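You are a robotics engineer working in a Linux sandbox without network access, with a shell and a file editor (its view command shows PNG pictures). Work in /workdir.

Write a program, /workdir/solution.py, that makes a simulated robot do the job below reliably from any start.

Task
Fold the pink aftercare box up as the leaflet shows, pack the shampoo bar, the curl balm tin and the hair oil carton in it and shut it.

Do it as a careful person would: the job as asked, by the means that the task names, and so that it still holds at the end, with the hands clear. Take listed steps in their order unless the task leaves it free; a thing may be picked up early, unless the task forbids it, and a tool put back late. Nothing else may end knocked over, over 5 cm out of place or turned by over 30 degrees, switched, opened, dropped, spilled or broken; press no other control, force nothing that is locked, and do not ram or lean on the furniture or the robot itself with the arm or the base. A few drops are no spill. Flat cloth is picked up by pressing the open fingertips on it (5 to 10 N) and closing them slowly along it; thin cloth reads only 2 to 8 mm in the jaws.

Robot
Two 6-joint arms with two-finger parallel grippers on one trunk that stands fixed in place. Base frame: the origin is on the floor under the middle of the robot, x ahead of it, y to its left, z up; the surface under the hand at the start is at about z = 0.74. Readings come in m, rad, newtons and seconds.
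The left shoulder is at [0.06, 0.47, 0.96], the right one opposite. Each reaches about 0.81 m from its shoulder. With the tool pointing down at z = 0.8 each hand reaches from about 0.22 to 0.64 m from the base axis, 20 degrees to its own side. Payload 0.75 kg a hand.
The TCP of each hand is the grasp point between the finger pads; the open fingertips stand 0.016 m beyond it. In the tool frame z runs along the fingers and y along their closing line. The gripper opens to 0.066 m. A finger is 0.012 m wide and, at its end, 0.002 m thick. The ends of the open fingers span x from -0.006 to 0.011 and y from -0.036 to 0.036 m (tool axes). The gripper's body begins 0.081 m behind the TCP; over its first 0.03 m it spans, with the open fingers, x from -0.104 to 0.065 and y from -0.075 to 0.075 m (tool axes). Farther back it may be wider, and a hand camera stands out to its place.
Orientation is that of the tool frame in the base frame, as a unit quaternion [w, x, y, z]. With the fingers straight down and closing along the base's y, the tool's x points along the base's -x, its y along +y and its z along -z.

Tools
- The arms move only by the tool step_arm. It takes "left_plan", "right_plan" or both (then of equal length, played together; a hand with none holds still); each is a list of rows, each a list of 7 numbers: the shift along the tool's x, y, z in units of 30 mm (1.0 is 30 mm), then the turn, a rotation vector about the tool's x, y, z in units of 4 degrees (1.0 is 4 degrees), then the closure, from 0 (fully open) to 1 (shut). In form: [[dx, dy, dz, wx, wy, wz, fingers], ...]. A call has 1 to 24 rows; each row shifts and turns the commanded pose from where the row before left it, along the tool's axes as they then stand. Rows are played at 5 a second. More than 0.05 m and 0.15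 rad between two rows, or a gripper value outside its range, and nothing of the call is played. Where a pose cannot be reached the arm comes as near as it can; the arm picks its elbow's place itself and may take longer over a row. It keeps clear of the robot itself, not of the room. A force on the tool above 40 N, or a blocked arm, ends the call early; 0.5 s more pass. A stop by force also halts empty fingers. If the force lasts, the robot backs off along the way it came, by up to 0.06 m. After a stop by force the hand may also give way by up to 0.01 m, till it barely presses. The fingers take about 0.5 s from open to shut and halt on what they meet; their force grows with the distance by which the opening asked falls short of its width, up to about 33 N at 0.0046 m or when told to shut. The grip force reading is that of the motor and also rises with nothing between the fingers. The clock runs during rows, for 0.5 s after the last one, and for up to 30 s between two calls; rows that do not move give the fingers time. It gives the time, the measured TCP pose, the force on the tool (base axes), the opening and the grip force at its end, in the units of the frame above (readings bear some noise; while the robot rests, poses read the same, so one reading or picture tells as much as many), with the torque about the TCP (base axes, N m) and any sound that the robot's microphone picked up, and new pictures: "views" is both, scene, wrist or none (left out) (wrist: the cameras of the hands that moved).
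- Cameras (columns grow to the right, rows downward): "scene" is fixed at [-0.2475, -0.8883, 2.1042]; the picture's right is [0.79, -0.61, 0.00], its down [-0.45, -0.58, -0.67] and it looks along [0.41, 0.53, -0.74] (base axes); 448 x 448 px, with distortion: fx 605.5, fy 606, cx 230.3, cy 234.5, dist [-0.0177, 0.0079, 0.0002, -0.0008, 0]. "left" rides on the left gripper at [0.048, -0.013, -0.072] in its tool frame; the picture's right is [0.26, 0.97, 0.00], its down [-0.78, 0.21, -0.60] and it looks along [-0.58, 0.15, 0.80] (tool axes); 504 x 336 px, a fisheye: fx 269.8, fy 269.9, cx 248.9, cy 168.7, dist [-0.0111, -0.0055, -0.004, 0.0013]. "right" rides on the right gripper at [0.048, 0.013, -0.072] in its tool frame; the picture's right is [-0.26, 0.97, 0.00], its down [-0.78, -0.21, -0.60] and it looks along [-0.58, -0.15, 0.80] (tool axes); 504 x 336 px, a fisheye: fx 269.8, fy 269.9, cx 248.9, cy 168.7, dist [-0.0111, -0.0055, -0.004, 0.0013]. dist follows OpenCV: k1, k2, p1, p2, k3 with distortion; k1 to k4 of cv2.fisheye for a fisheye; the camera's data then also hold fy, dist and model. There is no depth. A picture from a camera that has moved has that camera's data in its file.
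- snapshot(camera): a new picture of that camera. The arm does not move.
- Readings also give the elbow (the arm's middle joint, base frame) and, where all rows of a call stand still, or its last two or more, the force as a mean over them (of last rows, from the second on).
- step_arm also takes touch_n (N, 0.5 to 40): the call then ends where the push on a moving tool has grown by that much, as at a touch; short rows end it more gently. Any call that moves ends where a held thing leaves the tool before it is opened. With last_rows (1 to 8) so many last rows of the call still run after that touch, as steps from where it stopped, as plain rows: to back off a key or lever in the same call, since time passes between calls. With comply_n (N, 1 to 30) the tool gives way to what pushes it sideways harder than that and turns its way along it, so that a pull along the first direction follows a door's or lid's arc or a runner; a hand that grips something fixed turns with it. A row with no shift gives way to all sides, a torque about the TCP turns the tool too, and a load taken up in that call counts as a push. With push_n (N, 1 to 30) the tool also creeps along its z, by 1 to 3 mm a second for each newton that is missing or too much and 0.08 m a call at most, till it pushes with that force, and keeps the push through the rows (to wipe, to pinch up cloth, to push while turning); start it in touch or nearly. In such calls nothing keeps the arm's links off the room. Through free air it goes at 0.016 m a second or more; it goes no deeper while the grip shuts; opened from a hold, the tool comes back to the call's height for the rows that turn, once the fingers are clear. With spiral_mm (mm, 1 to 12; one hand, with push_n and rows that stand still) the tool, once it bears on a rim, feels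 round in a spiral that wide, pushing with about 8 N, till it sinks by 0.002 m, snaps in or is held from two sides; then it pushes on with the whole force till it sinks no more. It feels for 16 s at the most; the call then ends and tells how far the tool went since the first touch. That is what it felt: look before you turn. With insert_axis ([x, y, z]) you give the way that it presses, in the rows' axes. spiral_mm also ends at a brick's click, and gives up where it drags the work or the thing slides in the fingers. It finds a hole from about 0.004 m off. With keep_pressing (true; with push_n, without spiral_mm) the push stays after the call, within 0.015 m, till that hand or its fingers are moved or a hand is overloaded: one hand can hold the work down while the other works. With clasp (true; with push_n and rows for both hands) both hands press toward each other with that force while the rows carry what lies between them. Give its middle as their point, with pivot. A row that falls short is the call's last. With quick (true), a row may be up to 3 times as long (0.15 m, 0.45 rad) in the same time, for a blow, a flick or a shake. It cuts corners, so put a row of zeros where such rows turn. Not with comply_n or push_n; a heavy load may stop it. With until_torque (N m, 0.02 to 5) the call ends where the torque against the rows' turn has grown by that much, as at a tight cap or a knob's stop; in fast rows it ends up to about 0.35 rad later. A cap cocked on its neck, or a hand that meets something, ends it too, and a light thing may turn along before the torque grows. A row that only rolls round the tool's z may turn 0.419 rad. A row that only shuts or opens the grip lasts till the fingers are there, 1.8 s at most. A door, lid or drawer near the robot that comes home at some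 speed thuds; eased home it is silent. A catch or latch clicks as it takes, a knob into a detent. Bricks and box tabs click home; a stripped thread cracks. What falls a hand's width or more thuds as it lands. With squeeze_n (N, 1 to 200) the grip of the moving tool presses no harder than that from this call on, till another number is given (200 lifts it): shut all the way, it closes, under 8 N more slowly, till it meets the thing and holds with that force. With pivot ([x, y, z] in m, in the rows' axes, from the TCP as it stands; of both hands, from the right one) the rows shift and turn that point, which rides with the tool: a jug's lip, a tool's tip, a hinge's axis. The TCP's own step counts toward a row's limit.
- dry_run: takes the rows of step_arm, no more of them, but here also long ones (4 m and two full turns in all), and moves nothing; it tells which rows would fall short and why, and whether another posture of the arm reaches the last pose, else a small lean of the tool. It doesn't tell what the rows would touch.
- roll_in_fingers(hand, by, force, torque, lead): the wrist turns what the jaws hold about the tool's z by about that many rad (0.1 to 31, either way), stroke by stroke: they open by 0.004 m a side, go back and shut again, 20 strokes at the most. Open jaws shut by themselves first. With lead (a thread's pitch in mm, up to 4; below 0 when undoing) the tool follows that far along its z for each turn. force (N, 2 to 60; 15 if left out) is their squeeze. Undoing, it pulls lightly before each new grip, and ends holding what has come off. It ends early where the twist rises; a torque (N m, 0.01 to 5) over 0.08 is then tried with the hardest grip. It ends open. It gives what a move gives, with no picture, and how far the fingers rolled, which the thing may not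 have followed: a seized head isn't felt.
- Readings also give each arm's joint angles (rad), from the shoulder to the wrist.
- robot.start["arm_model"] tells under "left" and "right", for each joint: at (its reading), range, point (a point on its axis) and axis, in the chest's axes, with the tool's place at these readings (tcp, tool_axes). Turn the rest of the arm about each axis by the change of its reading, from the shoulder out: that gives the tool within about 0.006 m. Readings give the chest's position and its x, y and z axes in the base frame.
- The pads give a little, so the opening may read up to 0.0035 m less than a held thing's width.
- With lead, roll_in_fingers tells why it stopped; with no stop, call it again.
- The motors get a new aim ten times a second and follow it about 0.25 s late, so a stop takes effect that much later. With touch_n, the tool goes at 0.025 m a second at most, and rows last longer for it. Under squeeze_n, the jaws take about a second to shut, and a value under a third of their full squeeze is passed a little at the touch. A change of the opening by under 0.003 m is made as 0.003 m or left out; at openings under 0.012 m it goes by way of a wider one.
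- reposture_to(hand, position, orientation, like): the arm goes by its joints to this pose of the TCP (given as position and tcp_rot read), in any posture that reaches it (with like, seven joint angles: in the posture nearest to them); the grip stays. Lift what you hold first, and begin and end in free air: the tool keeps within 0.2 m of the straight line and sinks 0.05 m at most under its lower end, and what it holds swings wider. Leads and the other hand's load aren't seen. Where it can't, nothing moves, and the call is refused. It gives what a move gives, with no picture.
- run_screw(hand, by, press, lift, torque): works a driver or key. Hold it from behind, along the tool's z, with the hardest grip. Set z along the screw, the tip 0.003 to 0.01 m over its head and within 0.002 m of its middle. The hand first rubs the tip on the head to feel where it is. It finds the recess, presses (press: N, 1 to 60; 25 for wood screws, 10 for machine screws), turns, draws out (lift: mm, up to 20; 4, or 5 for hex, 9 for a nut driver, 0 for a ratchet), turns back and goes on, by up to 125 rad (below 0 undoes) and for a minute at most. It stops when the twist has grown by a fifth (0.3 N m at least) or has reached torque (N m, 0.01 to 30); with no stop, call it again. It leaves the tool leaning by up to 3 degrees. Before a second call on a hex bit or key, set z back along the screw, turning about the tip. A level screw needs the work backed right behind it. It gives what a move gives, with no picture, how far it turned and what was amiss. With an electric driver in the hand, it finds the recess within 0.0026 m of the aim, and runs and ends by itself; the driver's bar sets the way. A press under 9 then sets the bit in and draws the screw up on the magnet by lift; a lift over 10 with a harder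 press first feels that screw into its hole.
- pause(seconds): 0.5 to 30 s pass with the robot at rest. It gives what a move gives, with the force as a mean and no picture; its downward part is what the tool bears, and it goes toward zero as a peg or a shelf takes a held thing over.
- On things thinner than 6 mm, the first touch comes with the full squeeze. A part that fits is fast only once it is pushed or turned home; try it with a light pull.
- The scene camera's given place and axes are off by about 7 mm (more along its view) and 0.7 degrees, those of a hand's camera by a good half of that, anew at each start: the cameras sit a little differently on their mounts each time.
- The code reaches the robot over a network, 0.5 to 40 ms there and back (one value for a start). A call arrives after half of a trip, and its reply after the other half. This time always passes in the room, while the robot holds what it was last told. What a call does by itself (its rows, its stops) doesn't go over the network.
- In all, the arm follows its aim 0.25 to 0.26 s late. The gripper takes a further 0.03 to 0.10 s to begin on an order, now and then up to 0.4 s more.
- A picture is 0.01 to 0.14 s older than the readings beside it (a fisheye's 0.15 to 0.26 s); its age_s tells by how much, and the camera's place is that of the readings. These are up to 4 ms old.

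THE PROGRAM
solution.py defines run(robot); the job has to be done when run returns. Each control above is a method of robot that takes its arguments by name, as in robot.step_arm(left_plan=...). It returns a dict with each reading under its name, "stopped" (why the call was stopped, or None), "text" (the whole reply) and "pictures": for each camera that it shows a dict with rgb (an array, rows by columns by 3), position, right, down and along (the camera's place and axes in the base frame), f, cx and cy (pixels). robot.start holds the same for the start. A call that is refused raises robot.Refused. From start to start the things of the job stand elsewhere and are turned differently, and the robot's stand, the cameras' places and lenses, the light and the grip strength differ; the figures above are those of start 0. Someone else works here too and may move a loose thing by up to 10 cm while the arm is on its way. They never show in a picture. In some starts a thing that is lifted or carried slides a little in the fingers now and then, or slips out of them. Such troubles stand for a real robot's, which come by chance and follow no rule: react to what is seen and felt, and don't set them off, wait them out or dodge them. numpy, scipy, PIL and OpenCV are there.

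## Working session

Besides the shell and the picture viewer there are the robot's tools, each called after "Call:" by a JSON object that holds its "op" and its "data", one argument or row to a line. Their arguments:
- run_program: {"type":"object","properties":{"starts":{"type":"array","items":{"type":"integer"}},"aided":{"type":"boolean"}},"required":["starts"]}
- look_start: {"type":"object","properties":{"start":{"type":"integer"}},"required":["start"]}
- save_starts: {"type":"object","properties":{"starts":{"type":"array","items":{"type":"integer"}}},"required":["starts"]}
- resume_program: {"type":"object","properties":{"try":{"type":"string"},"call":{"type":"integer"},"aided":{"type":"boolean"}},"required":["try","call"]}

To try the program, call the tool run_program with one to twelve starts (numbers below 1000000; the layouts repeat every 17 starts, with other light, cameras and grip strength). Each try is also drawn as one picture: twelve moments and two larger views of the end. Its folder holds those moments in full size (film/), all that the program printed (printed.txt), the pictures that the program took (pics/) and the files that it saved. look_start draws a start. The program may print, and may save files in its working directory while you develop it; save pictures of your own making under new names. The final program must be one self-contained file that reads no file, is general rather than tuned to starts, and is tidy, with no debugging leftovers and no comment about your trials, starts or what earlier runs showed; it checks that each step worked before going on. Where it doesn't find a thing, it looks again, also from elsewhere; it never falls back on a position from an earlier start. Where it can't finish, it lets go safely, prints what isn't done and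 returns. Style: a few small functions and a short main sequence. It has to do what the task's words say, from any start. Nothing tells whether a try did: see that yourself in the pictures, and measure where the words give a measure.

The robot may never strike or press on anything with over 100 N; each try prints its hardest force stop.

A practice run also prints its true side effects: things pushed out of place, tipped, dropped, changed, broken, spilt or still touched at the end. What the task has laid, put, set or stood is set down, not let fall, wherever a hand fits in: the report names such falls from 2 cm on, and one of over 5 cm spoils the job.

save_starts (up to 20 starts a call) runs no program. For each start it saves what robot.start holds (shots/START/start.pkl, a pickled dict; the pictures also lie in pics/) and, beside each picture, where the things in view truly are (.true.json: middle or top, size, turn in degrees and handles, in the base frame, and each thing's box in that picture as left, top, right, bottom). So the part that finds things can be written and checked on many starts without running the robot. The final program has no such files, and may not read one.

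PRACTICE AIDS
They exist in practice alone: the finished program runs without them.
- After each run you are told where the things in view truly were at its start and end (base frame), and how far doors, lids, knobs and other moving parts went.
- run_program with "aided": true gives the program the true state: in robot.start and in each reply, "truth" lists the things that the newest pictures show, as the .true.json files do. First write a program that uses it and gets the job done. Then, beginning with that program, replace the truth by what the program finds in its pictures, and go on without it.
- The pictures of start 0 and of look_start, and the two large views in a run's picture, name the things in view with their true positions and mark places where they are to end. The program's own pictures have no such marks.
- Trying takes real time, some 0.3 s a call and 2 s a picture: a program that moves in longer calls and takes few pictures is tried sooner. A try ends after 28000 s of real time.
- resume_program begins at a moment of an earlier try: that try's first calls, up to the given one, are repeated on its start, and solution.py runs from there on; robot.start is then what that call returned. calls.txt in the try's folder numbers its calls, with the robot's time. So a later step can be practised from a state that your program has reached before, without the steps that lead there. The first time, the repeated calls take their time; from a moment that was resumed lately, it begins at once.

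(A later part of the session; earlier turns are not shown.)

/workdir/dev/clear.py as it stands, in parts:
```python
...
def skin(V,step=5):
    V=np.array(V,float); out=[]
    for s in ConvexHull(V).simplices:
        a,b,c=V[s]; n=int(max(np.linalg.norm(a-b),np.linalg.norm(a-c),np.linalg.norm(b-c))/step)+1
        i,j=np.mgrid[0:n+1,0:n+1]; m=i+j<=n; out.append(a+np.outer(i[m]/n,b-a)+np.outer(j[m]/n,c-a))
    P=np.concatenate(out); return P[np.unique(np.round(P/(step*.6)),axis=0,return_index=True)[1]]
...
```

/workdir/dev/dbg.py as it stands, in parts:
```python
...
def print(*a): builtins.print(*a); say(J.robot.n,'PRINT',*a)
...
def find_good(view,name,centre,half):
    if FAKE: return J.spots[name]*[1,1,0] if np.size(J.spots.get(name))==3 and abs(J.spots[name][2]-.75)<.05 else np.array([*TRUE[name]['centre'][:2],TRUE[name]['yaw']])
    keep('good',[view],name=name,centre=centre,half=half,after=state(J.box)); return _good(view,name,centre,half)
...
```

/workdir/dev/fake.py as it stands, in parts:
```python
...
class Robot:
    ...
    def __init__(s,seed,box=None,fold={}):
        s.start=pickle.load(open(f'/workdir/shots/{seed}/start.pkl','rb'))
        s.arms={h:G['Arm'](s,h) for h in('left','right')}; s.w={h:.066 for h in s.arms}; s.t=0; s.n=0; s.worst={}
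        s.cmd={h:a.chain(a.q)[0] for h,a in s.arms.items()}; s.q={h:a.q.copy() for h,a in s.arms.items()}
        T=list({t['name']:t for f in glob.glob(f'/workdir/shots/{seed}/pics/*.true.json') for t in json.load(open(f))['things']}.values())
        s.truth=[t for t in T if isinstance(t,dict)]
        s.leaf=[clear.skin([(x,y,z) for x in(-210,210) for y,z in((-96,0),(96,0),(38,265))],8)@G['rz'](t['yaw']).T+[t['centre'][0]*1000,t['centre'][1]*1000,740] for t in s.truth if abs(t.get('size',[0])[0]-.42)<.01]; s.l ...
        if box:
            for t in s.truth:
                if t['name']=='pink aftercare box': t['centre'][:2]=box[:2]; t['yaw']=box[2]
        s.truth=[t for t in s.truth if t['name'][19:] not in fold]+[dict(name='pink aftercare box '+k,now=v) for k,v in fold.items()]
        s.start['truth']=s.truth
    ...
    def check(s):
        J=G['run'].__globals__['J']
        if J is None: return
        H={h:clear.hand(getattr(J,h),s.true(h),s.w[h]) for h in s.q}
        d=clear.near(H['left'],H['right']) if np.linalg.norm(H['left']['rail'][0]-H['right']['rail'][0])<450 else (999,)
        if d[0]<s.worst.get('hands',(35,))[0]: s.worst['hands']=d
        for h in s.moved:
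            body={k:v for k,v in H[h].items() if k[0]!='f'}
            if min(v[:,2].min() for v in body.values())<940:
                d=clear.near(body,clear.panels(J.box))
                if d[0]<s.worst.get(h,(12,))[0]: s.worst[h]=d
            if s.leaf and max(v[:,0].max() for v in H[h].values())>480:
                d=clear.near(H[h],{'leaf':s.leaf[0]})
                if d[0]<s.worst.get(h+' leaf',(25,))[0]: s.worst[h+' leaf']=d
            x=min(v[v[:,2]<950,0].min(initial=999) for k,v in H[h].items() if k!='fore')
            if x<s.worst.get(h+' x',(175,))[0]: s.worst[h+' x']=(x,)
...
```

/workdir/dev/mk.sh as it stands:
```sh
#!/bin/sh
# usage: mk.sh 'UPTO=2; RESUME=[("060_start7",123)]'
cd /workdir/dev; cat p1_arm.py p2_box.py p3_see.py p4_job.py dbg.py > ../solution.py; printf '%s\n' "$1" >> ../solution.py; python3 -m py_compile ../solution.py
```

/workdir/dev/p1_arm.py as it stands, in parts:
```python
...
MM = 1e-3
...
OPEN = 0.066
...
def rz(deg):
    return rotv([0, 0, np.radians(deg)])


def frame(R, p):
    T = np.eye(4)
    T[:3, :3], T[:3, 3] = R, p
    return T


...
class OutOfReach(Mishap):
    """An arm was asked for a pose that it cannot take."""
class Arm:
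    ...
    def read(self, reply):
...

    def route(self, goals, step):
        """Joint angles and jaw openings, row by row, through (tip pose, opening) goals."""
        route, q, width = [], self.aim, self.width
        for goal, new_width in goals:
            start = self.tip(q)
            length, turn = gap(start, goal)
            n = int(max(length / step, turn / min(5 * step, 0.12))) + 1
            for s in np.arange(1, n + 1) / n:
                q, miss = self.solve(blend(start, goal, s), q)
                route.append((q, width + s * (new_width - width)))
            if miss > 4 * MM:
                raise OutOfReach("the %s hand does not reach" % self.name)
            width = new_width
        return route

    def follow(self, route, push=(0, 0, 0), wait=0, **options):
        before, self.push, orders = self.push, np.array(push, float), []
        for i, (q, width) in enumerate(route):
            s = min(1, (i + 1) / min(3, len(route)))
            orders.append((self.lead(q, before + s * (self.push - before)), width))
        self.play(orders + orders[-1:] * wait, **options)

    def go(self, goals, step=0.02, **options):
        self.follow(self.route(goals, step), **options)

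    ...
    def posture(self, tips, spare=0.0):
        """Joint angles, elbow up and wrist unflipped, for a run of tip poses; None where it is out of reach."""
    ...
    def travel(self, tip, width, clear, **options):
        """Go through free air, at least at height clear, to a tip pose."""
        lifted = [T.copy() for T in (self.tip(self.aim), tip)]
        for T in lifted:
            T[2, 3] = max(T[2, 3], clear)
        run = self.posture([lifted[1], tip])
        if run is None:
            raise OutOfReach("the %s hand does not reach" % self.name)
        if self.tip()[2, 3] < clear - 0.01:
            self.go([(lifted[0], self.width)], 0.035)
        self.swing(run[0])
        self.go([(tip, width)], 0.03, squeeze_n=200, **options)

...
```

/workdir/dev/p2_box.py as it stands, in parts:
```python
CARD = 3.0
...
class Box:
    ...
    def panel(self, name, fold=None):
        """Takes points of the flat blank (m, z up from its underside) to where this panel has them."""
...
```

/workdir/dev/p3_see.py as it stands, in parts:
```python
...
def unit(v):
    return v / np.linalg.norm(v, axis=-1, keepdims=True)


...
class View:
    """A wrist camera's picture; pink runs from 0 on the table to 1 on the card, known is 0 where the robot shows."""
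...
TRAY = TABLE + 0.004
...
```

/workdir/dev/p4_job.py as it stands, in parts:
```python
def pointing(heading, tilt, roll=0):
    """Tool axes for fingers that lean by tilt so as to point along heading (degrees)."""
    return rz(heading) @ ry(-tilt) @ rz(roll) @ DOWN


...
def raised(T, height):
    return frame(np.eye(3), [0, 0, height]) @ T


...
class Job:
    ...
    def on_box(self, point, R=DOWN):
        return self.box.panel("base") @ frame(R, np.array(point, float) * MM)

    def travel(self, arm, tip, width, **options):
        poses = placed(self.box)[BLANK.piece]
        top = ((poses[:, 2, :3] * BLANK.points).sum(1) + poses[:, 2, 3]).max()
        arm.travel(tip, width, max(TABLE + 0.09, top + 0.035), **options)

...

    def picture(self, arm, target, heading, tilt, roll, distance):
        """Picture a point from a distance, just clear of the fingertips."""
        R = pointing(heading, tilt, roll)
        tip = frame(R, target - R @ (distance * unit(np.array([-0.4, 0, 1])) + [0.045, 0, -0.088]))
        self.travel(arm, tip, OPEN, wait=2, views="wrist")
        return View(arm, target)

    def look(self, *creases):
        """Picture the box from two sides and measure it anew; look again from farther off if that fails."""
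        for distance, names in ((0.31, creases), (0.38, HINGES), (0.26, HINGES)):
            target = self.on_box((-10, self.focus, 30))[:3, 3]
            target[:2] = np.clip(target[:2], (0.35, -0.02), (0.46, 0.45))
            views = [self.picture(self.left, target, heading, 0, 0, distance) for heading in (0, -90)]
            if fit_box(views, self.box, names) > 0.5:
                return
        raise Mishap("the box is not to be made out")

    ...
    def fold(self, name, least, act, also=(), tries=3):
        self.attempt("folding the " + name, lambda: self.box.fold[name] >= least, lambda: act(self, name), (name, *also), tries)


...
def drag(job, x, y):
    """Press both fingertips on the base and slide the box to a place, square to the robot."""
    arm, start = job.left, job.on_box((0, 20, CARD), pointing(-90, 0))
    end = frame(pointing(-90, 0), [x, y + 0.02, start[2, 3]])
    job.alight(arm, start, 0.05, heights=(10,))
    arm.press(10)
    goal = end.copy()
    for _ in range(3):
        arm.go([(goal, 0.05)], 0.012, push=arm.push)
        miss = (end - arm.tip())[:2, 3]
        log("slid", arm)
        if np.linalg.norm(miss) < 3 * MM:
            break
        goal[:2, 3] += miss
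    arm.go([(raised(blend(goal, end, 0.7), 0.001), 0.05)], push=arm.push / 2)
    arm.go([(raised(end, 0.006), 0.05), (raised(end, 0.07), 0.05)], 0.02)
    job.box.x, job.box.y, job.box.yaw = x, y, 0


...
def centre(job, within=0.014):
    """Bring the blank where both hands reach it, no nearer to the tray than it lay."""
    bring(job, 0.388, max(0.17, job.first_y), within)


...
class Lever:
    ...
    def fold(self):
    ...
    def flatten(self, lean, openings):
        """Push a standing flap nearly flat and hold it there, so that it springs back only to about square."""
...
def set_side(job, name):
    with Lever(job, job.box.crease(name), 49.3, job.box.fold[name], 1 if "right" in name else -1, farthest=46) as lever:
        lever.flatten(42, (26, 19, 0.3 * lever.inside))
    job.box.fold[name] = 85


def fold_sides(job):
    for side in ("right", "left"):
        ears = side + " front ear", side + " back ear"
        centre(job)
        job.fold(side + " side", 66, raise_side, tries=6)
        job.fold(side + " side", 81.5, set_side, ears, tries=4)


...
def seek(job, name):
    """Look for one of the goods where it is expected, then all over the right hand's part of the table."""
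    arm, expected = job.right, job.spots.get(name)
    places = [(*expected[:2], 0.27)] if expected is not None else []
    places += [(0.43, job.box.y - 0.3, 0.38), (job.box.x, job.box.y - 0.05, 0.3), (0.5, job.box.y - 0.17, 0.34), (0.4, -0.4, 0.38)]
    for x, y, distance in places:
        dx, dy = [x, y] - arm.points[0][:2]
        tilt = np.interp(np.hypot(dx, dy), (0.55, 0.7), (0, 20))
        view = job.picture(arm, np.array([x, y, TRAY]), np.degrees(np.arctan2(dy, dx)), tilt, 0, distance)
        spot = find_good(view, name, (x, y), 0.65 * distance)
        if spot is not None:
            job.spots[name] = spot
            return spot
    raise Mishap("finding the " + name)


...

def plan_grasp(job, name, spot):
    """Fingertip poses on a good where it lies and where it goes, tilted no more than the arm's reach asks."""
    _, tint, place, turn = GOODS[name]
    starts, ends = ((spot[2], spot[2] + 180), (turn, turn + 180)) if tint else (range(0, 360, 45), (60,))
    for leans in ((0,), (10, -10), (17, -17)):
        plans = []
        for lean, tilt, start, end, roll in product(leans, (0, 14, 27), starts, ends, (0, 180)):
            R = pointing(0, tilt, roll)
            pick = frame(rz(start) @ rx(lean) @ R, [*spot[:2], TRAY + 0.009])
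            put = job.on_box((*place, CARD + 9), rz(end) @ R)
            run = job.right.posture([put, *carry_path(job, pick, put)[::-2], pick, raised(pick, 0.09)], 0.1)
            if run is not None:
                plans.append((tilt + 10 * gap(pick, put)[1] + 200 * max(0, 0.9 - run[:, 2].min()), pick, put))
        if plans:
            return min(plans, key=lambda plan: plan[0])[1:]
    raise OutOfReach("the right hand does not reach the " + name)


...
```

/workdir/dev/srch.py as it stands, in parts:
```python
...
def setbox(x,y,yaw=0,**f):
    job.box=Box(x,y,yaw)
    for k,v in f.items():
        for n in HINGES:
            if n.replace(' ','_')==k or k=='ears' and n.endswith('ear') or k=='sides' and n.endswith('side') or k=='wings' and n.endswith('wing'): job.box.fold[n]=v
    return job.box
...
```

```bash
cd /workdir/dev && python3 - <<'E'
s=open('p4_job.py').read()
s=s.replace("lever.flatten(42, (26, 19, 0.3 * lever.inside))","lever.flatten(34, (26, 19, 0.3 * lever.inside))")
old=s[s.index("    for x, y, distance in places:"):s.index("        spot = find_good(view, name, (x, y), 0.65 * distance)")]
new='''    for x, y, distance in places:
        dx, dy = [x, y] - arm.points[0][:2]
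        view = job.picture(arm, np.array([x, y, TRAY]), np.degrees(np.arctan2(dy, dx)), 0, 0, distance)
'''
s=s.replace(old,new)
old=s[s.index("    def picture(self"):s.index("    def look(self")]
new='''    def picture(self, arm, target, heading, tilt, roll, distance):
        """Picture a point from a distance, just clear of the fingertips; tilt further where the reach asks for it."""
        for more in (0, 10, 20, 30):
            R = pointing(heading, tilt + more, roll)
            tip = frame(R, target - R @ (distance * unit(np.array([-0.4, 0, 1])) + [0.045, 0, -0.088]))
            with suppress(OutOfReach):
                self.travel(arm, tip, OPEN, wait=2, views="wrist")
                return View(arm, target)
        raise OutOfReach("the %s hand's camera does not get there" % arm.name)

'''
s=s.replace(old,new)
open('p4_job.py','w').write(s)
f=open('fake.py').read()
f=f.replace("s.leaf or print('no leaflet')","s.leaf=[clear.skin([(x,y,z) for y in(-30,450) for x,z in((560,740),(750,740),(695,1005))],8)]")
f=f.replace("        if J is None: return\n","        if J is None or os.environ.get('FAST'): return\n")
open('fake.py','w').write(f)
E
./mk.sh '' && time FAST=1 python3 fake.py 7 | tail -30; grep -v '^ ' /tmp/fake7/log.txt | tail -30
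```

```text
Not done: the right hand's camera does not get there
ok 504 calls 870 s
45 STAGE fold_sides t85 real 0
77 LOOK t135 q1.00 (388 170 0)  rsi:45 peak 23
95 LOOK t164 q1.00 (388 170 0)  rsi:76 peak 19
115 LOOK t194 q1.00 (388 170 0)  rsi:85 rfe:0 rbe:0 peak 17
147 LOOK t245 q1.00 (388 170 0)  lsi:45 peak 23
165 LOOK t273 q1.00 (388 170 0)  lsi:76 peak 19
185 LOOK t303 q1.00 (388 170 0)  lsi:85 lfe:0 lbe:0 peak 17
185 STAGE fold_ears t303 real 1
203 LOOK t340 q1.00 (388 170 0)  rfe:88 peak 8
216 LOOK t370 q1.00 (388 170 0)  rbe:88 peak 8
235 LOOK t408 q1.00 (388 170 0)  lfe:88 peak 8
248 LOOK t437 q1.00 (388 170 0)  lbe:88 peak 8
251 STAGE fold_front t443 real 2
276 LOOK t482 q1.00 (388 170 0)  wt:9 iw:4 peak 23
303 LOOK t522 q1.00 (388 170 0)  fw:44 wt:17 iw:7 peak 14
316 LOOK t544 q1.00 (372 75 0)  peak 10
352 LOOK t597 q1.00 (372 75 0)  fw:90 wt:80 iw:100 peak 26
352 STAGE fold_lid t597 real 3
376 LOOK t639 q1.00 (372 75 0)  bw:36 li:0 rlw:0 llw:0 lf:0 peak 6
389 LOOK t668 q1.00 (372 75 0)  bw:36 li:0 rlw:82 peak 6
402 LOOK t697 q1.00 (372 75 0)  bw:36 li:0 llw:82 peak 6
416 LOOK t725 q1.00 (372 75 0)  bw:3 li:0 lf:72 peak 6
436 LOOK t755 q1.00 (372 75 0)  bw:3 li:0 rlw:91 peak 17
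456 LOOK t786 q1.00 (372 75 0)  bw:3 li:0 llw:91 peak 17
473 LOOK t814 q1.00 (372 75 0)  bw:36 li:0 peak 6
482 LOOK t830 q1.00 (372 75 0)  peak 0
482 STAGE pack t830 real 5
484 GOOD shampoo bar box frame 117 -343 107 true 81 -341 z13 102 tilt 0
486 GOOD shampoo bar box frame 117 -343 107 true 81 -341 z13 102 tilt 0
497 PRINT Not done: the right hand's camera does not get there
real	0m7.232s
user	0m6.776s
sys	0m0.151s
```

```bash
cd /workdir/dev && cat > /tmp/t.py <<'E'
exec(open('/workdir/dev/srch.py').read())
print(RA.points[0],LA.points[0])
for x,y in((.342,.054),(.35,.11),(.413,.077),(.35,.14),(.413,.11)):
  dx,dy=[x,y]-RA.points[0][:2]
  for dist in(.27,.33):
   o=[]
   for roll in (0,180,90,-90):
    for tilt in (0,10,20,30,40):
        R=pointing(np.degrees(np.arctan2(dy,dx)),tilt,roll); target=np.array([x,y,TRAY])
        tip = frame(R, target - R @ (dist * unit(np.array([-0.4, 0, 1])) + [0.045, 0, -0.088]))
        hi=tip.copy(); hi[2,3]=max(hi[2,3],.74+.2+.035)
        if RA.posture([hi,tip]) is not None: o.append((roll,tilt,int((tip[2,3]-.74)*1000)))
   print(x,y,dist,o)
E
python3 /tmp/t.py
```

```text
[ 0.06   -0.4701  0.9119] [0.06   0.4699 0.912 ]
0.342 0.054 0.27 [(0, 0, 166), (0, 10, 154), (0, 20, 137), (0, 30, 117), (90, 10, 164), (90, 20, 156), (90, 30, 144), (90, 40, 128), (-90, 10, 164), (-90, 20, 156), (-90, 30, 144), (-90, 40, 128)]
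0.342 0.054 0.33 [(0, 0, 222), (0, 10, 205), (0, 20, 182), (0, 30, 154), (90, 10, 219), (90, 20, 209), (90, 30, 193), (90, 40, 171), (-90, 10, 219), (-90, 20, 209), (-90, 30, 193), (-90, 40, 171)]
0.35 0.11 0.27 [(0, 10, 154), (0, 20, 137), (0, 30, 117), (90, 20, 156), (90, 30, 144), (90, 40, 128), (-90, 20, 156), (-90, 30, 144), (-90, 40, 128)]
0.35 0.11 0.33 [(0, 10, 205), (0, 20, 182), (0, 30, 154), (90, 20, 209), (90, 30, 193), (90, 40, 171), (-90, 20, 209), (-90, 30, 193), (-90, 40, 171)]
0.413 0.077 0.27 [(0, 10, 154), (0, 20, 137), (0, 30, 117), (90, 20, 156), (90, 30, 144), (90, 40, 128), (-90, 20, 156), (-90, 30, 144), (-90, 40, 128)]
0.413 0.077 0.33 [(0, 10, 205), (0, 20, 182), (0, 30, 154), (90, 20, 209), (90, 30, 193), (90, 40, 171), (-90, 20, 209), (-90, 30, 193), (-90, 40, 171)]
0.35 0.14 0.27 [(0, 20, 137), (0, 30, 117), (0, 40, 93), (90, 20, 156), (90, 30, 144), (90, 40, 128), (-90, 20, 156), (-90, 30, 144), (-90, 40, 128)]
0.35 0.14 0.33 [(0, 10, 205), (0, 20, 182), (0, 30, 154), (90, 20, 209), (90, 30, 193), (90, 40, 171), (-90, 20, 209), (-90, 30, 193), (-90, 40, 171)]
0.413 0.11 0.27 [(0, 20, 137), (0, 30, 117), (0, 40, 93), (90, 20, 156), (90, 30, 144), (90, 40, 128), (-90, 20, 156), (-90, 30, 144), (-90, 40, 128)]
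0.413 0.11 0.33 [(0, 10, 205), (0, 20, 182), (0, 30, 154), (0, 40, 121), (90, 20, 209), (90, 30, 193), (90, 40, 171), (-90, 20, 209), (-90, 30, 193), (-90, 40, 171)]
```

```bash
cd /workdir/dev && python3 - <<'E'
s=open('p1_arm.py').read()
s=s.replace("def route(self, goals, step):","def route(self, goals, step, slack=0.004):").replace("if miss > 4 * MM:","if miss > slack:")
s=s.replace("self.go([(lifted[0], self.width)], 0.035)","self.follow(self.route([(lifted[0], self.width)], 0.035, slack=0.1))")
open('p1_arm.py','w').write(s)
E
./mk.sh '' && for n in 0 1 2 3 4 5 6 7 8 9 10 11 12 13 14 15 16; do echo "$n: $(FAST=1 python3 fake.py $n 2>&1| tail -4 | tr '\n' '|')"; done
```

```text
0: ok 575 calls 996 s|
1: call 497 right falls short by 0.006|ok 575 calls 997 s|
2: ok 575 calls 993 s|
3: sliding the box into reach - the left hand does not reach|sliding the box into reach - the left hand does not reach|Not done: sliding the box into reach|ok 45 calls 89 s|
4: call 497 right falls short by 0.006|ok 576 calls 996 s|
5: call 497 right falls short by 0.006|ok 575 calls 994 s|
6: ok 575 calls 995 s|
7: call 497 right falls short by 0.006|ok 575 calls 996 s|
8: call 497 right falls short by 0.006|ok 575 calls 995 s|
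9: call 535 right falls short by 0.007|ok 575 calls 994 s|
10: packing the hair oil carton - the right hand does not reach the hair oil carton|packing the hair oil carton - the right hand does not reach the hair oil carton|Not done: packing the hair oil carton|ok 554 calls 963 s|
11: call 497 right falls short by 0.006|ok 575 calls 991 s|
12: ok 575 calls 991 s|
13: call 497 right falls short by 0.006|ok 575 calls 994 s|
14: call 497 right falls short by 0.006|ok 575 calls 994 s|
15: call 497 right falls short by 0.006|ok 575 calls 993 s|
16: call 535 right falls short by 0.007|ok 575 calls 993 s|
```

```bash
cd /workdir/dev && cat > /tmp/t.py <<'E'
exec(open('/workdir/dev/srch.py').read())
for by in (.075,.09,.102,.115):
  b=setbox(.372,by)
  o=[]
  for tilt in (0,14,20,27,35,42):
    for roll in (0,180):
      put=b.panel('base')@frame(rz(90)@pointing(0,tilt,roll),np.array([41,2,12])*MM)
      r=RA.posture([put,raised(put,.064)],.1)
      if r is not None: o.append((tilt,roll,r[:,2].min().round(2)))
  print(by,o)
E
python3 /tmp/t.py
```

```text
0.075 [(20, 180, np.float64(0.64)), (27, 0, np.float64(0.83)), (27, 180, np.float64(0.88)), (35, 0, np.float64(1.02)), (35, 180, np.float64(1.06)), (42, 0, np.float64(1.14)), (42, 180, np.float64(1.16))]
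0.09 [(27, 0, np.float64(0.69)), (27, 180, np.float64(0.75)), (35, 0, np.float64(0.92)), (35, 180, np.float64(0.96)), (42, 0, np.float64(1.05)), (42, 180, np.float64(1.08))]
0.102 [(35, 0, np.float64(0.83)), (35, 180, np.float64(0.88)), (42, 0, np.float64(0.98)), (42, 180, np.float64(1.01))]
0.115 [(35, 0, np.float64(0.71)), (35, 180, np.float64(0.77)), (42, 0, np.float64(0.89)), (42, 180, np.float64(0.92))]
```

```bash
cd /workdir/dev && python3 - <<'E'
s=open('p4_job.py').read()
s=s.replace("(0, 14, 27), starts","(0, 14, 27, 36), starts")
s=s.replace('''    arm, start = job.left, job.on_box((0, 20, CARD), pointing(-90, 0))
    end = frame(pointing(-90, 0), [x, y + 0.02, start[2, 3]])
''','''    along = np.clip(0.08 - job.box.y, 0.02, 0.2)
    arm, start = job.left, job.on_box((0, along / MM, CARD), pointing(-90, 0))
    end = frame(pointing(-90, 0), [x, y + along, start[2, 3]])
''')
open('p4_job.py','w').write(s)
E
./mk.sh '' && for n in 3 10; do echo "$n: $(FAST=1 python3 fake.py $n 2>&1| tail -4 | tr '\n' '|')"; done; python3 fake.py 7 2>&1 | cut -c1-200 | head -70
```

```text
3: call 497 right falls short by 0.006|ok 576 calls 999 s|
10: ok 573 calls 991 s|
call 157 ['fold_sides', 'fold', 'attempt', '<lambda>', 'raise_side', 'fold', 'rock', 'go'] {'left': (10, 'rail', 'right side')}
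call 158 ['fold_sides', 'fold', 'attempt', '<lambda>', 'raise_side', '__exit__', 'upright', 'jaws', 'go'] {'left': (12, 'rail', 'right side')}
call 174 ['fold_sides', 'fold', 'attempt', '<lambda>', 'set_side', 'flatten', 'jaws', 'go'] {'left': (11, 'rail', 'right side')}
call 175 ['fold_sides', 'fold', 'attempt', '<lambda>', 'set_side', 'flatten', 'jaws', 'go'] {'left': (7, 'rail', 'right side')}
call 176 ['fold_sides', 'fold', 'attempt', '<lambda>', 'set_side', 'flatten', 'jaws', 'go'] {'left': (5, 'rail', 'right side')}
call 177 ['fold_sides', 'fold', 'attempt', '<lambda>', 'set_side', 'flatten'] {'left': (5, 'rail', 'right side')}
call 178 ['fold_sides', 'fold', 'attempt', '<lambda>', 'set_side', '__exit__', 'upright', 'jaws', 'go'] {'left': (7, 'rail', 'right side')}
call 230 ['fold_ears', 'fold', 'attempt', '<lambda>', 'pinch_ear', 'go'] {'hands': (28, 'rail', 'rail')}
call 231 ['fold_ears', 'fold', 'attempt', '<lambda>', 'pinch_ear', 'go'] {'hands': (29, 'rail', 'rail')}
call 333 ['fold_front', 'attempt', '<lambda>', 'roll_home', 'go'] {'hands': (33, 'rail', 'rail')}
call 344 ['fold_front', 'attempt', '<lambda>', 'roll_home', 'go'] {'hands': (18, 'rail', 'eye')}
call 370 ['fold_lid', 'fold', 'attempt', '<lambda>', 'raise_back', 'go'] {'hands': (21, 'f-', 'wrist')}
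call 382 ['fold_lid', 'fold', 'attempt', '<lambda>', 'pinch_wing', 'turn_pinched', 'go'] {'left': (3, 'rail', 'lid flap')}
call 383 ['fold_lid', 'fold', 'attempt', '<lambda>', 'pinch_wing', 'turn_pinched', 'go'] {'left': (5, 'rail', 'lid flap')}
call 384 ['fold_lid', 'fold', 'attempt', '<lambda>', 'pinch_wing', 'turn_pinched', 'go'] {'left': (7, 'rail', 'lid flap')}
call 395 ['fold_lid', 'fold', 'attempt', '<lambda>', 'pinch_wing', 'turn_pinched', 'go'] {'left': (5, 'rail', 'lid flap')}
call 396 ['fold_lid', 'fold', 'attempt', '<lambda>', 'pinch_wing', 'turn_pinched', 'go'] {'left': (5, 'rail', 'lid flap')}
call 397 ['fold_lid', 'fold', 'attempt', '<lambda>', 'pinch_wing', 'turn_pinched', 'go'] {'left': (5, 'rail', 'lid flap')}
call 408 ['fold_lid', 'fold', 'attempt', '<lambda>', 'pinch_tuck', 'turn_pinched', 'go'] {'left': (0, 'd405', 'right lid wing')}
call 409 ['fold_lid', 'fold', 'attempt', '<lambda>', 'pinch_tuck', 'turn_pinched', 'go'] {'left': (0, 'eye', 'lid')}
call 410 ['fold_lid', 'fold', 'attempt', '<lambda>', 'pinch_tuck', 'turn_pinched', 'go'] {'left': (0, 'wrist', 'lid flap')}
call 411 ['fold_lid', 'fold', 'attempt', '<lambda>', 'pinch_tuck', 'turn_pinched', 'go'] {'left': (0, 'rail', 'lid flap')}
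call 425 ['fold_lid', 'fold', 'attempt', '<lambda>', 'set_wing', 'flatten', 'jaws', 'go'] {'left': (10, 'rail', 'left lid wing')}
call 426 ['fold_lid', 'fold', 'attempt', '<lambda>', 'set_wing', 'flatten', 'jaws', 'go'] {'left': (4, 'rail', 'left lid wing')}
call 427 ['fold_lid', 'fold', 'attempt', '<lambda>', 'set_wing', 'flatten', 'jaws', 'go'] {'left': (1, 'rail', 'left lid wing')}
call 428 ['fold_lid', 'fold', 'attempt', '<lambda>', 'set_wing', 'flatten'] {'left': (1, 'rail', 'left lid wing')}
call 429 ['fold_lid', 'fold', 'attempt', '<lambda>', 'set_wing', '__exit__', 'upright', 'jaws', 'go'] {'left': (2, 'rail', 'left lid wing')}
call 430 ['fold_lid', 'fold', 'attempt', '<lambda>', 'set_wing', '__exit__', 'upright', 'go'] {'left': (8, 'rail', 'left lid wing')}
call 445 ['fold_lid', 'fold', 'attempt', '<lambda>', 'set_wing', 'flatten', 'jaws', 'go'] {'left': (5, 'rail', 'right lid wing')}
call 446 ['fold_lid', 'fold', 'attempt', '<lambda>', 'set_wing', 'flatten', 'jaws', 'go'] {'left': (1, 'rail', 'right lid wing')}
call 447 ['fold_lid', 'fold', 'attempt', '<lambda>', 'set_wing', 'flatten', 'jaws', 'go'] {'left': (0, 'rail', 'right lid wing')}
call 448 ['fold_lid', 'fold', 'attempt', '<lambda>', 'set_wing', 'flatten'] {'left': (1, 'rail', 'right lid wing')}
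call 449 ['fold_lid', 'fold', 'attempt', '<lambda>', 'set_wing', '__exit__', 'upright', 'jaws', 'go'] {'left': (0, 'rail', 'right lid wing')}
call 450 ['fold_lid', 'fold', 'attempt', '<lambda>', 'set_wing', '__exit__', 'upright', 'go'] {'left': (3, 'rail', 'right lid wing')}
call 466 ['fold_lid', 'fold', 'attempt', '<lambda>', 'raise_back', 'go'] {'hands': (31, 'f-', 'wrist')}
call 497 right falls short by 0.006
call 514 ['pack', 'put_in', 'go'] {'right': (9, 'eye', 'left side')}
call 515 ['pack', 'put_in', 'grip'] {'right': (9, 'eye', 'left side')}
call 516 ['pack', 'put_in', 'go'] {'right': (1, 'eye', 'left side')}
call 555 ['shut', 'attempt', '<lambda>', 'lower_lid', 'go'] {'hands': (31, 'f-', 'f+')}
call 556 ['shut', 'attempt', '<lambda>', 'lower_lid', 'go'] {'hands': (24, 'f-', 'f+')}
call 557 ['shut', 'attempt', '<lambda>'] {'hands': (9, 'f-', 'f+')}
call 558 ['shut', 'attempt', '<lambda>'] {'hands': (21, 'f-', 'f+')}
call 559 ['shut', 'attempt', '<lambda>'] {'hands': (26, 'f-', 'f+')}
call 560 ['shut', 'attempt', '<lambda>', 'lower_lid', 'go'] {'hands': (27, 'f-', 'f+')}
call 561 ['shut', 'attempt', '<lambda>', 'lower_lid', 'go'] {'hands': (27, 'f-', 'f+')}
ok 575 calls 996 s
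```

```bash
cd /workdir/dev && python3 - <<'E'
s=open('p4_job.py').read()
s=s.replace("""        for lean, tilt, start, end, roll in product(leans, (0, 14, 27, 36), starts, ends, (0, 180)):
""","""        for lean, (tilt, roll), start, end in product(leans, SLANTS, starts, ends):
""")
s=s.replace('''def plan_grasp(job''','''SLANTS = (0, 0), (0, 180), (14, 0), (14, 180), (25, 180), (26, 0), (36, 180)  # tilt, and roll that lifts the camera


def plan_grasp(job''')
open('p4_job.py','w').write(s)
E
./mk.sh '' && for n in 0 1 2 3 4 5 6 7 8 9 10 11 12 13 14 15 16; do echo "$n: $(FAST=1 python3 fake.py $n 2>&1| tail -4 | tr '\n' '|')"; done; ./mk.sh 'UPTO=1'
```

```text
0: ok 575 calls 996 s|
1: ok 575 calls 997 s|
2: ok 575 calls 993 s|
3: ok 576 calls 999 s|
4: ok 576 calls 996 s|
5: call 535 right falls short by 0.007|ok 575 calls 995 s|
6: ok 575 calls 995 s|
7: ok 575 calls 996 s|
8: ok 575 calls 995 s|
9: ok 575 calls 994 s|
10: call 514 right falls short by 0.007|call 514 right falls short by 0.007|call 514 right falls short by 0.007|ok 573 calls 992 s|
11: call 497 right falls short by 0.006|ok 575 calls 991 s|
12: ok 575 calls 991 s|
13: ok 575 calls 994 s|
14: ok 575 calls 994 s|
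15: ok 575 calls 993 s|
16: ok 575 calls 993 s|
```

Call:
{"op": "run_program", "data": {
  "starts": [7],
  "aided": true
}}

```text
start 7: the program ran to its end; ended at 390 s after 246 calls; force stops 0; side effects: none; picture: runs/059_start7/film.png
truly, at the start (base frame, m): pink aftercare box middle [0.379, 0.065, 0.741], turned 5.0 degrees; shampoo bar middle [0.49, -0.268, 0.754], turned 107.0 degrees; pink aftercare box inside top [0.379, 0.067, 0.743], turned 5.0 degrees; curl balm tin middle [0.414, -0.286, 0.754], turned 95.0 degrees; hair oil carton middle [0.343, -0.302, 0.754], turned 100.0 degrees; pink aftercare box left side middle [0.273, 0.056, 0.741], turned to -0.0 degrees (shut 90.0, open 0.0); pink aftercare box back wall middle [0.37, 0.166, 0.741], turned to -0.0 degrees (shut 90.0, open 0.0); pink aftercare box left back ear middle [0.265, 0.156, 0.741], turned to 0.0 degrees (shut 90.0, open 0.0); pink aftercare box front wall middle [0.388, -0.036, 0.741], turned to -0.0 degrees (shut 90.0, open 0.0); pink aftercare box right side middle [0.485, 0.075, 0.741], turned to -0.0 degrees (shut 90.0, open 0.0); pink aftercare box left front ear middle [0.283, -0.046, 0.741], turned to -0.0 degrees (shut 90.0, open 0.0); pink aftercare box wall top middle [0.391, -0.064, 0.741], turned to -0.0 degrees (shut 90.0, open 0.0); pink aftercare box right back ear middle [0.476, 0.175, 0.741], turned to 0.0 degrees (shut 90.0, open 0.0); goods tray middle [0.417, -0.285, 0.745], turned 103.0 degrees; pink aftercare box inner wall middle [0.393, -0.091, 0.741], turned to 0.0 degrees (shut 90.0, open 0.0); pink aftercare box right front ear middle [0.494, -0.028, 0.741], turned to -0.0 degrees (shut 90.0, open 0.0)
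truly, at the end (base frame, m): pink aftercare box middle [0.41, 0.158, 0.742], turned 2.0 degrees; shampoo bar middle [0.49, -0.268, 0.754], turned 107.0 degrees; pink aftercare box inside top [0.41, 0.16, 0.743], turned 2.0 degrees; curl balm tin middle [0.414, -0.286, 0.754], turned 95.0 degrees; hair oil carton middle [0.343, -0.302, 0.754], turned 100.0 degrees; pink aftercare box lid flap middle [0.4, 0.446, 0.742], turned to 0.0 degrees (shut 90.0, open 0.0); goods tray middle [0.417, -0.285, 0.745], turned 103.0 degrees; pink aftercare box lid middle [0.403, 0.355, 0.741], turned to 0.0 degrees (shut 90.0, open 0.0); pink aftercare box left lid wing middle [0.307, 0.355, 0.742], turned to 0.0 degrees (shut 90.0, open 0.0); pink aftercare box right lid wing middle [0.499, 0.361, 0.742], turned to 0.0 degrees (shut 90.0, open 0.0); pink aftercare box left back ear middle [0.312, 0.253, 0.765], turned to -24.5 degrees (shut 90.0, open 0.0); pink aftercare box right back ear middle [0.493, 0.261, 0.766], turned to -7.2 degrees (shut 90.0, open 0.0); pink aftercare box back wall middle [0.406, 0.259, 0.742], turned to -0.0 degrees (shut 90.0, open 0.0); pink aftercare box left side middle [0.327, 0.155, 0.766], turned to 86.7 degrees (shut 90.0, open 0.0); pink aftercare box right side middle [0.493, 0.161, 0.766], turned to 85.1 degrees (shut 90.0, open 0.0); pink aftercare box left front ear middle [0.318, 0.055, 0.765], turned to -24.5 degrees (shut 90.0, open 0.0)
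truly, parts that move: pink aftercare box left side turns from 90 (shut) to 0 (open) degrees: -0 at the start, -0 to 154 on the way, 86.7 at the end; pink aftercare box back wall turns from 90 (shut) to 0 (open) degrees: -0 at the start, -0 to 0.1 on the way, -0 at the end; pink aftercare box left back ear turns from 90 (shut) to 0 (open) degrees: 0 at the start, -54.1 to 0 on the way, -24.5 at the end; pink aftercare box front wall turns from 90 (shut) to 0 (open) degrees: -0 at the start, -0 to 0.1 on the way, 0.1 at the end; pink aftercare box right side turns from 90 (shut) to 0 (open) degrees: -0 at the start, -0 to 146.4 on the way, 85.1 at the end; pink aftercare box left front ear turns from 90 (shut) to 0 (open) degrees: -0 at the start, -54.1 to 0.1 on the way, -24.5 at the end; pink aftercare box wall top turns from 90 (shut) to 0 (open) degrees: -0 at the start, -0 to -0 on the way, -0 at the end; pink aftercare box right back ear turns from 90 (shut) to 0 (open) degrees: 0 at the start, -23.2 to 0 on the way, -7.2 at the end
```

```bash
cd /workdir/dev && sh lg | cut -c1-170 | head -190
```

```text
0 STAGE get_ready t0 real 0
16 CAL left 5 0.21 [ 0.7  0.6 -0.3 -3.8  1.9  1.7] [-0.1 -0.4  0.3  5.  -3.3 -3.2] [-0.2 -0.1 -0. ] (374 69 5)
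  23 l slid 16,107,1 e-8,-11,-2 w 50.1 g 0.5 F1,-7,10 (386 148 0 y2 t0)
  24 l slid 23,118,2 e-10,-12,-1 w 49.6 g 0.1 F-1,-7,9 (392 158 0 y2 t0)
31 LOOK t45 q0.95 (386 163 2) err 0 0 0.0 peak 13
45 CAL right 5 0.27 [ 0.8  0.9 -0.3 -3.2  1.1 -2. ] [-1.4  7.7  5.8  4.2  1.   4.5] [ 0.2 -0.  -0. ] (386 163 2)
47 STAGE fold_sides t70 real 56
   54 l caught 100,0,0 e-5,0,-2 w 60.1 g 15.8 F0,-2,23 (392 159 0 y2 t0)
   55 l rock 14 99,0,8 e-2,-0,-2 w 58.9 g 13.1 F4,-3,27 (392 159 0 y2 t0) rsi:20
   56 l rock 2 100,0,2 e-1,-0,-2 w 59.8 g 15.4 F-1,-1,22 (392 159 0 y2 t0) rsi:6
   57 l jaws -1 65 102,1,0 e-3,1,-2 w 65.7 g 0.1 F-1,1,24 (390 159 0 y2 t0)
   59 l caught 99,1,0 e-5,1,-3 w 60.1 g 5.6 F-1,-1,24 (391 159 0 y2 t0)
   60 l rock 16 98,0,9 e-3,0,-2 w 58.5 g 5.9 F-0,-3,25 (391 159 0 y2 t0) rsi:26
   61 l rock 32 94,0,16 e-2,0,-2 w 56.0 g 7.3 F-4,1,29 (391 159 0 y2 t0) rsi:46
62 STOP stopped in row 4 (left hand): the held thing left the tool; the commanded pose is now the measured one
   63 l rock 44 92,1,19 e1,1,-3 w 48.2 g 0.1 F6,-5,10 (384 160 0 y1 t0) rsi:25
   64 l jaws 44 52 93,1,21 e2,1,-0 w 51.7 g 0.1 F0,0,5 (384 160 0 y1 t0)
   68 l caught 97,1,0 e-7,1,-3 w 48.7 g 3.9 F-4,1,23 (383 161 0 y1 t0)
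   69 l rock 16 94,1,7 e-0,1,-2 w 43.8 g 8.2 F4,-3,16 (384 161 0 y1 t0) rsi:40
   70 l rock 30 93,1,12 e3,1,-1 w 42.1 g 7.3 F6,-6,14 (384 161 0 y1 t0) rsi:53
   71 l rock 42 90,1,16 e3,1,-0 w 41.7 g 6.1 F6,-4,15 (383 161 0 y1 t0) rsi:65
   72 l jaws 42 31 90,1,16 e6,1,3 w 41.4 g 9.3 F7,-2,17 (383 161 0 y1 t0)
   73 l jaws 42 45 90,1,18 e1,1,-0 w 44.8 g 0.0 F0,1,6 (383 161 0 y1 t0) rsi:58
   77 l caught 94,0,0 e-11,-0,-3 w 41.6 g 2.6 F-8,5,22 (384 161 1 y0 t0) rsi:32
   78 l rock 16 91,0,6 e0,0,-2 w 34.9 g 3.9 F6,-5,16 (384 161 0 y0 t0) rsi:56
79 STOP stopped in row 5 (left hand): the held thing left the tool; the commanded pose is now the measured one
   80 l rock 30 85,1,8 e-1,1,-3 w 25.8 g 2.0 F2,-1,17 (384 161 0 y1 t0) rsi:84
   81 l rock 42 79,0,8 e-1,0,-3 w 17.4 g 0.1 F1,-0,17 (384 161 0 y1 t0) rsi:106
   82 l jaws 42 7 77,0,6 e2,0,0 w 10.2 g 12.5 F3,0,19 (384 161 0 y1 t0) rsi:116
   83 l jaws 42 14 78,1,7 e1,1,-0 w 14.6 g 1.6 F-1,-1,7 (384 161 0 y1 t0) rsi:111
  85 l off 110,-1,73 e5,-1,8 w 64.3 g 0.1 F-0,-1,-4 (382 161 1 y0 t0) rsi:60
90 LOOK t151 q0.97 (376 165 1) err -0 0 0.8 rsi:59 peak 29
   97 l jaws 20 54 76,1,11 e1,1,-1 w 55.2 g 0.1 F4,-4,21 (381 161 0 y0 t0) rsi:77
   98 l jaws 42 34 63,1,13 e1,1,-1 w 32.3 g 0.1 F3,-1,18 (382 161 0 y0 t0) rsi:118
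   99 l jaws 42 22 59,1,10 e2,1,-1 w 21.7 g 0.1 F4,-4,18 (382 161 0 y0 t0) rsi:134
   100 l jaws 42 11 59,1,9 e5,1,2 w 17.2 g 8.0 F5,-2,19 (382 161 0 y1 t0) rsi:142 rfe:-11 rbe:-11
   101 l jaws 42 21 60,1,9 e2,1,-1 w 20.9 g 0.1 F3,0,11 (381 161 0 y1 t0) rsi:134 rfe:-1 rbe:-1
  103 l off 85,0,63 e2,-0,-1 w 63.8 g 0.1 F1,0,-4 (378 162 1 y0 t0) rsi:74
108 LOOK t177 q0.97 (372 166 0) err -0 -0 0.7 rsi:73 peak 22
   115 l jaws 17 64 69,2,10 e-0,2,-2 w 63.1 g 0.0 F3,-3,19 (377 162 0 y0 t0) rsi:78
   116 l jaws 34 55 62,2,17 e0,2,-1 w 53.8 g 0.2 F0,-3,19 (378 162 0 y0 t0) rsi:100
   117 l jaws 34 26 54,2,10 e5,2,0 w 28.4 g 0.1 F5,-2,14 (377 162 0 y0 t0) rsi:135
   118 l jaws 34 19 51,4,8 e5,4,-0 w 19.7 g 2.8 F5,-4,15 (367 166 0 y-2 t0) rsi:137 rfe:-5 rbe:-5
   119 l jaws 34 12 52,4,9 e8,4,2 w 14.6 g 6.2 F5,-1,19 (366 166 0 y-1 t0) rsi:140 rfe:-7 rbe:-7
  120 l flat 51,4,8 e7,4,2 w 14.6 g 6.5 F4,0,18 (366 166 0 y-1 t0) rfe:-10 rbe:-10
   121 l jaws 34 18 51,5,8 e5,5,-0 w 19.0 g 2.2 F1,1,12 (366 166 0 y-1 t0) rsi:136 rfe:-4 rbe:-4
  123 l off 74,1,65 e3,1,1 w 64.4 g 0.0 F1,-1,-4 (360 166 1 y-2 t0) rsi:81 rfe:-1 rbe:-1
128 LOOK t206 q0.96 (355 171 -2) err 1 1 0.6 rsi:79 rfe:-1 rbe:-0 peak 19
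   136 l jaws 17 64 66,1,11 e-0,1,-2 w 63.8 g 0.0 F1,-0,21 (360 166 0 y-2 t0)
   137 l jaws 34 55 59,1,18 e1,1,-1 w 55.6 g 0.1 F-1,0,23 (360 166 0 y-2 t0) rsi:102
   138 l jaws 34 26 50,1,11 e4,1,0 w 27.6 g 5.6 F4,-2,15 (359 167 0 y-2 t0) rsi:138 rfe:-6 rbe:-6
   139 l jaws 34 19 51,1,11 e7,1,3 w 20.9 g 6.8 F7,-4,16 (358 167 0 y-1 t0) rsi:142 rfe:-11 rbe:-12
   140 l jaws 34 13 51,2,12 e10,2,5 w 16.0 g 8.7 F8,-3,17 (357 167 0 y-1 t0) rsi:144 rfe:-15 rbe:-15
  141 l flat 50,2,11 e9,2,4 w 15.5 g 7.4 F7,-2,16 (357 167 0 y-1 t0) rsi:146 rfe:-22 rbe:-22
   142 l jaws 34 19 48,2,10 e5,2,1 w 21.1 g 4.5 F4,-1,12 (356 167 0 y-1 t0)
  144 l off 69,1,61 e1,1,-3 w 65.7 g 0.0 F1,-1,-3 (353 168 1 y-1 t0) rsi:86 rfe:-7 rbe:-7
149 LOOK t237 q0.96 (347 172 -1) err 0 0 -0.1 rsi:84 rfe:-7 rbe:-8 peak 23
  157 l slid 35,16,2 e-4,-2,-1 w 49.8 g 0.8 F-6,3,5 (376 163 0 y0 t0)
  158 l slid 40,16,2 e-4,-3,-1 w 49.8 g 1.4 F-6,4,5 (380 163 0 y0 t0)
165 LOOK t260 q0.94 (375 167 1) err 1 0 0.7 lsi:3[0] peak 16
   172 l caught -102,1,1 e3,1,-1 w 57.5 g 9.0 F0,2,21 (379 163 0 y0 t0)
   173 l rock 16 -100,1,10 e-1,1,-1 w 56.4 g 9.7 F-4,4,21 (379 163 0 y0 t0) lsi:21
   174 l rock 32 -97,1,17 e-2,1,-1 w 54.0 g 7.2 F-7,3,24 (379 163 0 y0 t0) lsi:39
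   175 l rock 44 -93,1,21 e-2,1,-1 w 51.9 g 5.5 F-6,4,26 (379 163 0 y0 t0) lsi:52
   176 l jaws 44 55 -94,1,22 e-2,1,-0 w 54.5 g 0.0 F-5,4,13 (379 163 0 y0 t0) lsi:22
   179 l caught -100,0,2 e4,-0,-1 w 51.2 g 5.8 F2,1,16 (379 162 0 y0 t0)
   180 l rock 16 -98,0,9 e-3,0,-1 w 49.1 g 8.4 F-5,3,22 (379 162 0 y0 t0) lsi:42
   181 l rock 30 -95,0,14 e-3,0,-1 w 47.0 g 6.6 F-7,5,25 (379 162 0 y0 t0) lsi:58
   182 l rock 42 -92,1,18 e-3,1,-0 w 44.5 g 7.9 F-7,4,27 (379 162 0 y0 t0) lsi:71
   183 l jaws 42 34 -91,1,18 e-7,1,3 w 44.2 g 9.4 F-11,8,34 (379 161 0 y0 t0)
   184 l jaws 42 48 -92,0,19 e-3,-0,-0 w 46.8 g 0.0 F-0,2,17 (379 161 0 y0 t0) lsi:67
   187 l caught -100,0,2 e5,0,-1 w 42.6 g 4.4 F2,-0,15 (376 161 0 y0 t0) lsi:38
   188 l rock 16 -96,1,7 e-5,1,-2 w 34.9 g 0.1 F-6,4,24 (376 161 0 y0 t0) lsi:65
   189 l rock 30 -91,0,10 e-5,0,-1 w 27.4 g 0.1 F-7,3,23 (376 161 0 y0 t0) lsi:88
   190 l rock 42 -85,1,9 e-4,1,-3 w 17.8 g 0.0 F-7,4,26 (376 161 0 y0 t0) lsi:110
   191 l jaws 42 7 -81,1,4 e-6,1,-1 w 4.2 g 0.0 F-11,5,34 (376 161 0 y0 t0) lsi:128
   192 l jaws 42 8 -82,1,5 e-7,1,-1 w 6.0 g 0.0 F-7,4,17 (376 161 0 y0 t0) lsi:124
  194 l off -105,-1,63 e-0,-1,-1 w 65.2 g 0.0 F-0,-0,-4 (383 159 1 y0 t0) lsi:68
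199 LOOK t323 q0.95 (378 163 0) err 1 0 0.3 lsi:67 peak 36
   208 l jaws 17 64 -77,3,12 e-4,3,-0 w 64.3 g 0.0 F-6,6,14 (384 159 0 y0 t0)
   209 l jaws 34 55 -70,3,18 e-4,3,-0 w 53.8 g 0.1 F-7,5,14 (383 159 0 y0 t0) lsi:89
   210 l jaws 34 26 -60,2,10 e-7,2,-0 w 25.2 g 0.0 F-9,5,15 (385 159 0 y0 t0) lsi:123
   211 l jaws 34 19 -59,2,9 e-8,2,0 w 19.5 g 3.0 F-9,7,16 (386 158 0 y0 t0) lsi:135
   212 l jaws 34 11 -56,1,7 e-8,1,1 w 13.4 g 6.1 F-8,5,16 (393 159 0 y1 t0) lfe:-3 lbe:-3
  213 l flat -55,1,7 e-8,1,1 w 13.4 g 6.0 F-9,4,16 (393 159 0 y1 t0) lsi:137
   214 l jaws 34 17 -56,1,8 e-6,1,-0 w 16.7 g 0.1 F-1,2,17 (394 158 0 y1 t0) lsi:126 lfe:-1 lbe:-1
  216 l off -75,1,61 e1,1,-3 w 65.2 g 0.1 F1,-1,-4 (401 158 1 y1 t0) lsi:77
221 LOOK t354 q0.95 (395 163 2) err -0 1 0.8 lsi:76 lfe:-0 lbe:1 peak 25
   229 l jaws 17 64 -68,2,11 e-2,2,-1 w 64.5 g 0.0 F-2,1,17 (401 158 0 y1 t0)
   230 l jaws 34 55 -61,2,17 e-2,2,-1 w 54.9 g 0.0 F-5,2,20 (400 158 0 y1 t0) lsi:99
   231 l jaws 34 26 -52,2,10 e-6,2,-0 w 27.2 g 4.3 F-9,6,23 (400 159 0 y1 t0) lsi:138 lfe:-5 lbe:-5
   232 l jaws 34 19 -53,2,9 e-9,2,1 w 22.0 g 9.3 F-7,5,24 (400 159 0 y1 t0) lsi:144 lfe:-19 lbe:-19
   233 l jaws 34 13 -52,2,9 e-10,2,2 w 19.7 g 10.1 F-13,8,26 (400 158 0 y1 t0) lsi:147 lfe:-28 lbe:-28
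  234 l flat -51,1,7 e-9,1,1 w 16.2 g 8.0 F-8,4,24 (402 158 0 y1 t0) lsi:154 lfe:-54 lbe:-54
   235 l jaws 34 20 -50,0,9 e-6,-0,-0 w 20.7 g 1.5 F-3,1,18 (404 157 0 y2 t0) lsi:145 lfe:-28 lbe:-28
  237 l off -69,0,62 e0,0,-3 w 65.7 g 0.0 F1,1,-4 (410 158 1 y2 t0) lsi:87 lfe:-24 lbe:-24
242 LOOK t384 q0.93 (404 163 2) err -0 1 0.2 lsi:86 lfe:-24 lbe:-26 peak 30
```

```bash
cd /workdir/dev
python3 - <<'E'
s=open('/workdir/dev/p4_job.py').read()
s=s.replace('''        ears = side + " front ear", side + " back ear"
        centre(job)
''','''        ears = side + " front ear", side + " back ear"
        if job.box.fold[side + " side"] < 81.5:
            centre(job)
''')
open('/workdir/dev/p4_job.py','w').write(s)
E
./mk.sh 'UPTO=3; RESUME=[("059_start7",242)]'; sed -n 241,243p ../runs/059_start7/calls.txt | cut -c1-150
```

```text
241 383.7 s reposture_to
242 384.8 s step_arm
243 387.4 s reposture_to
```

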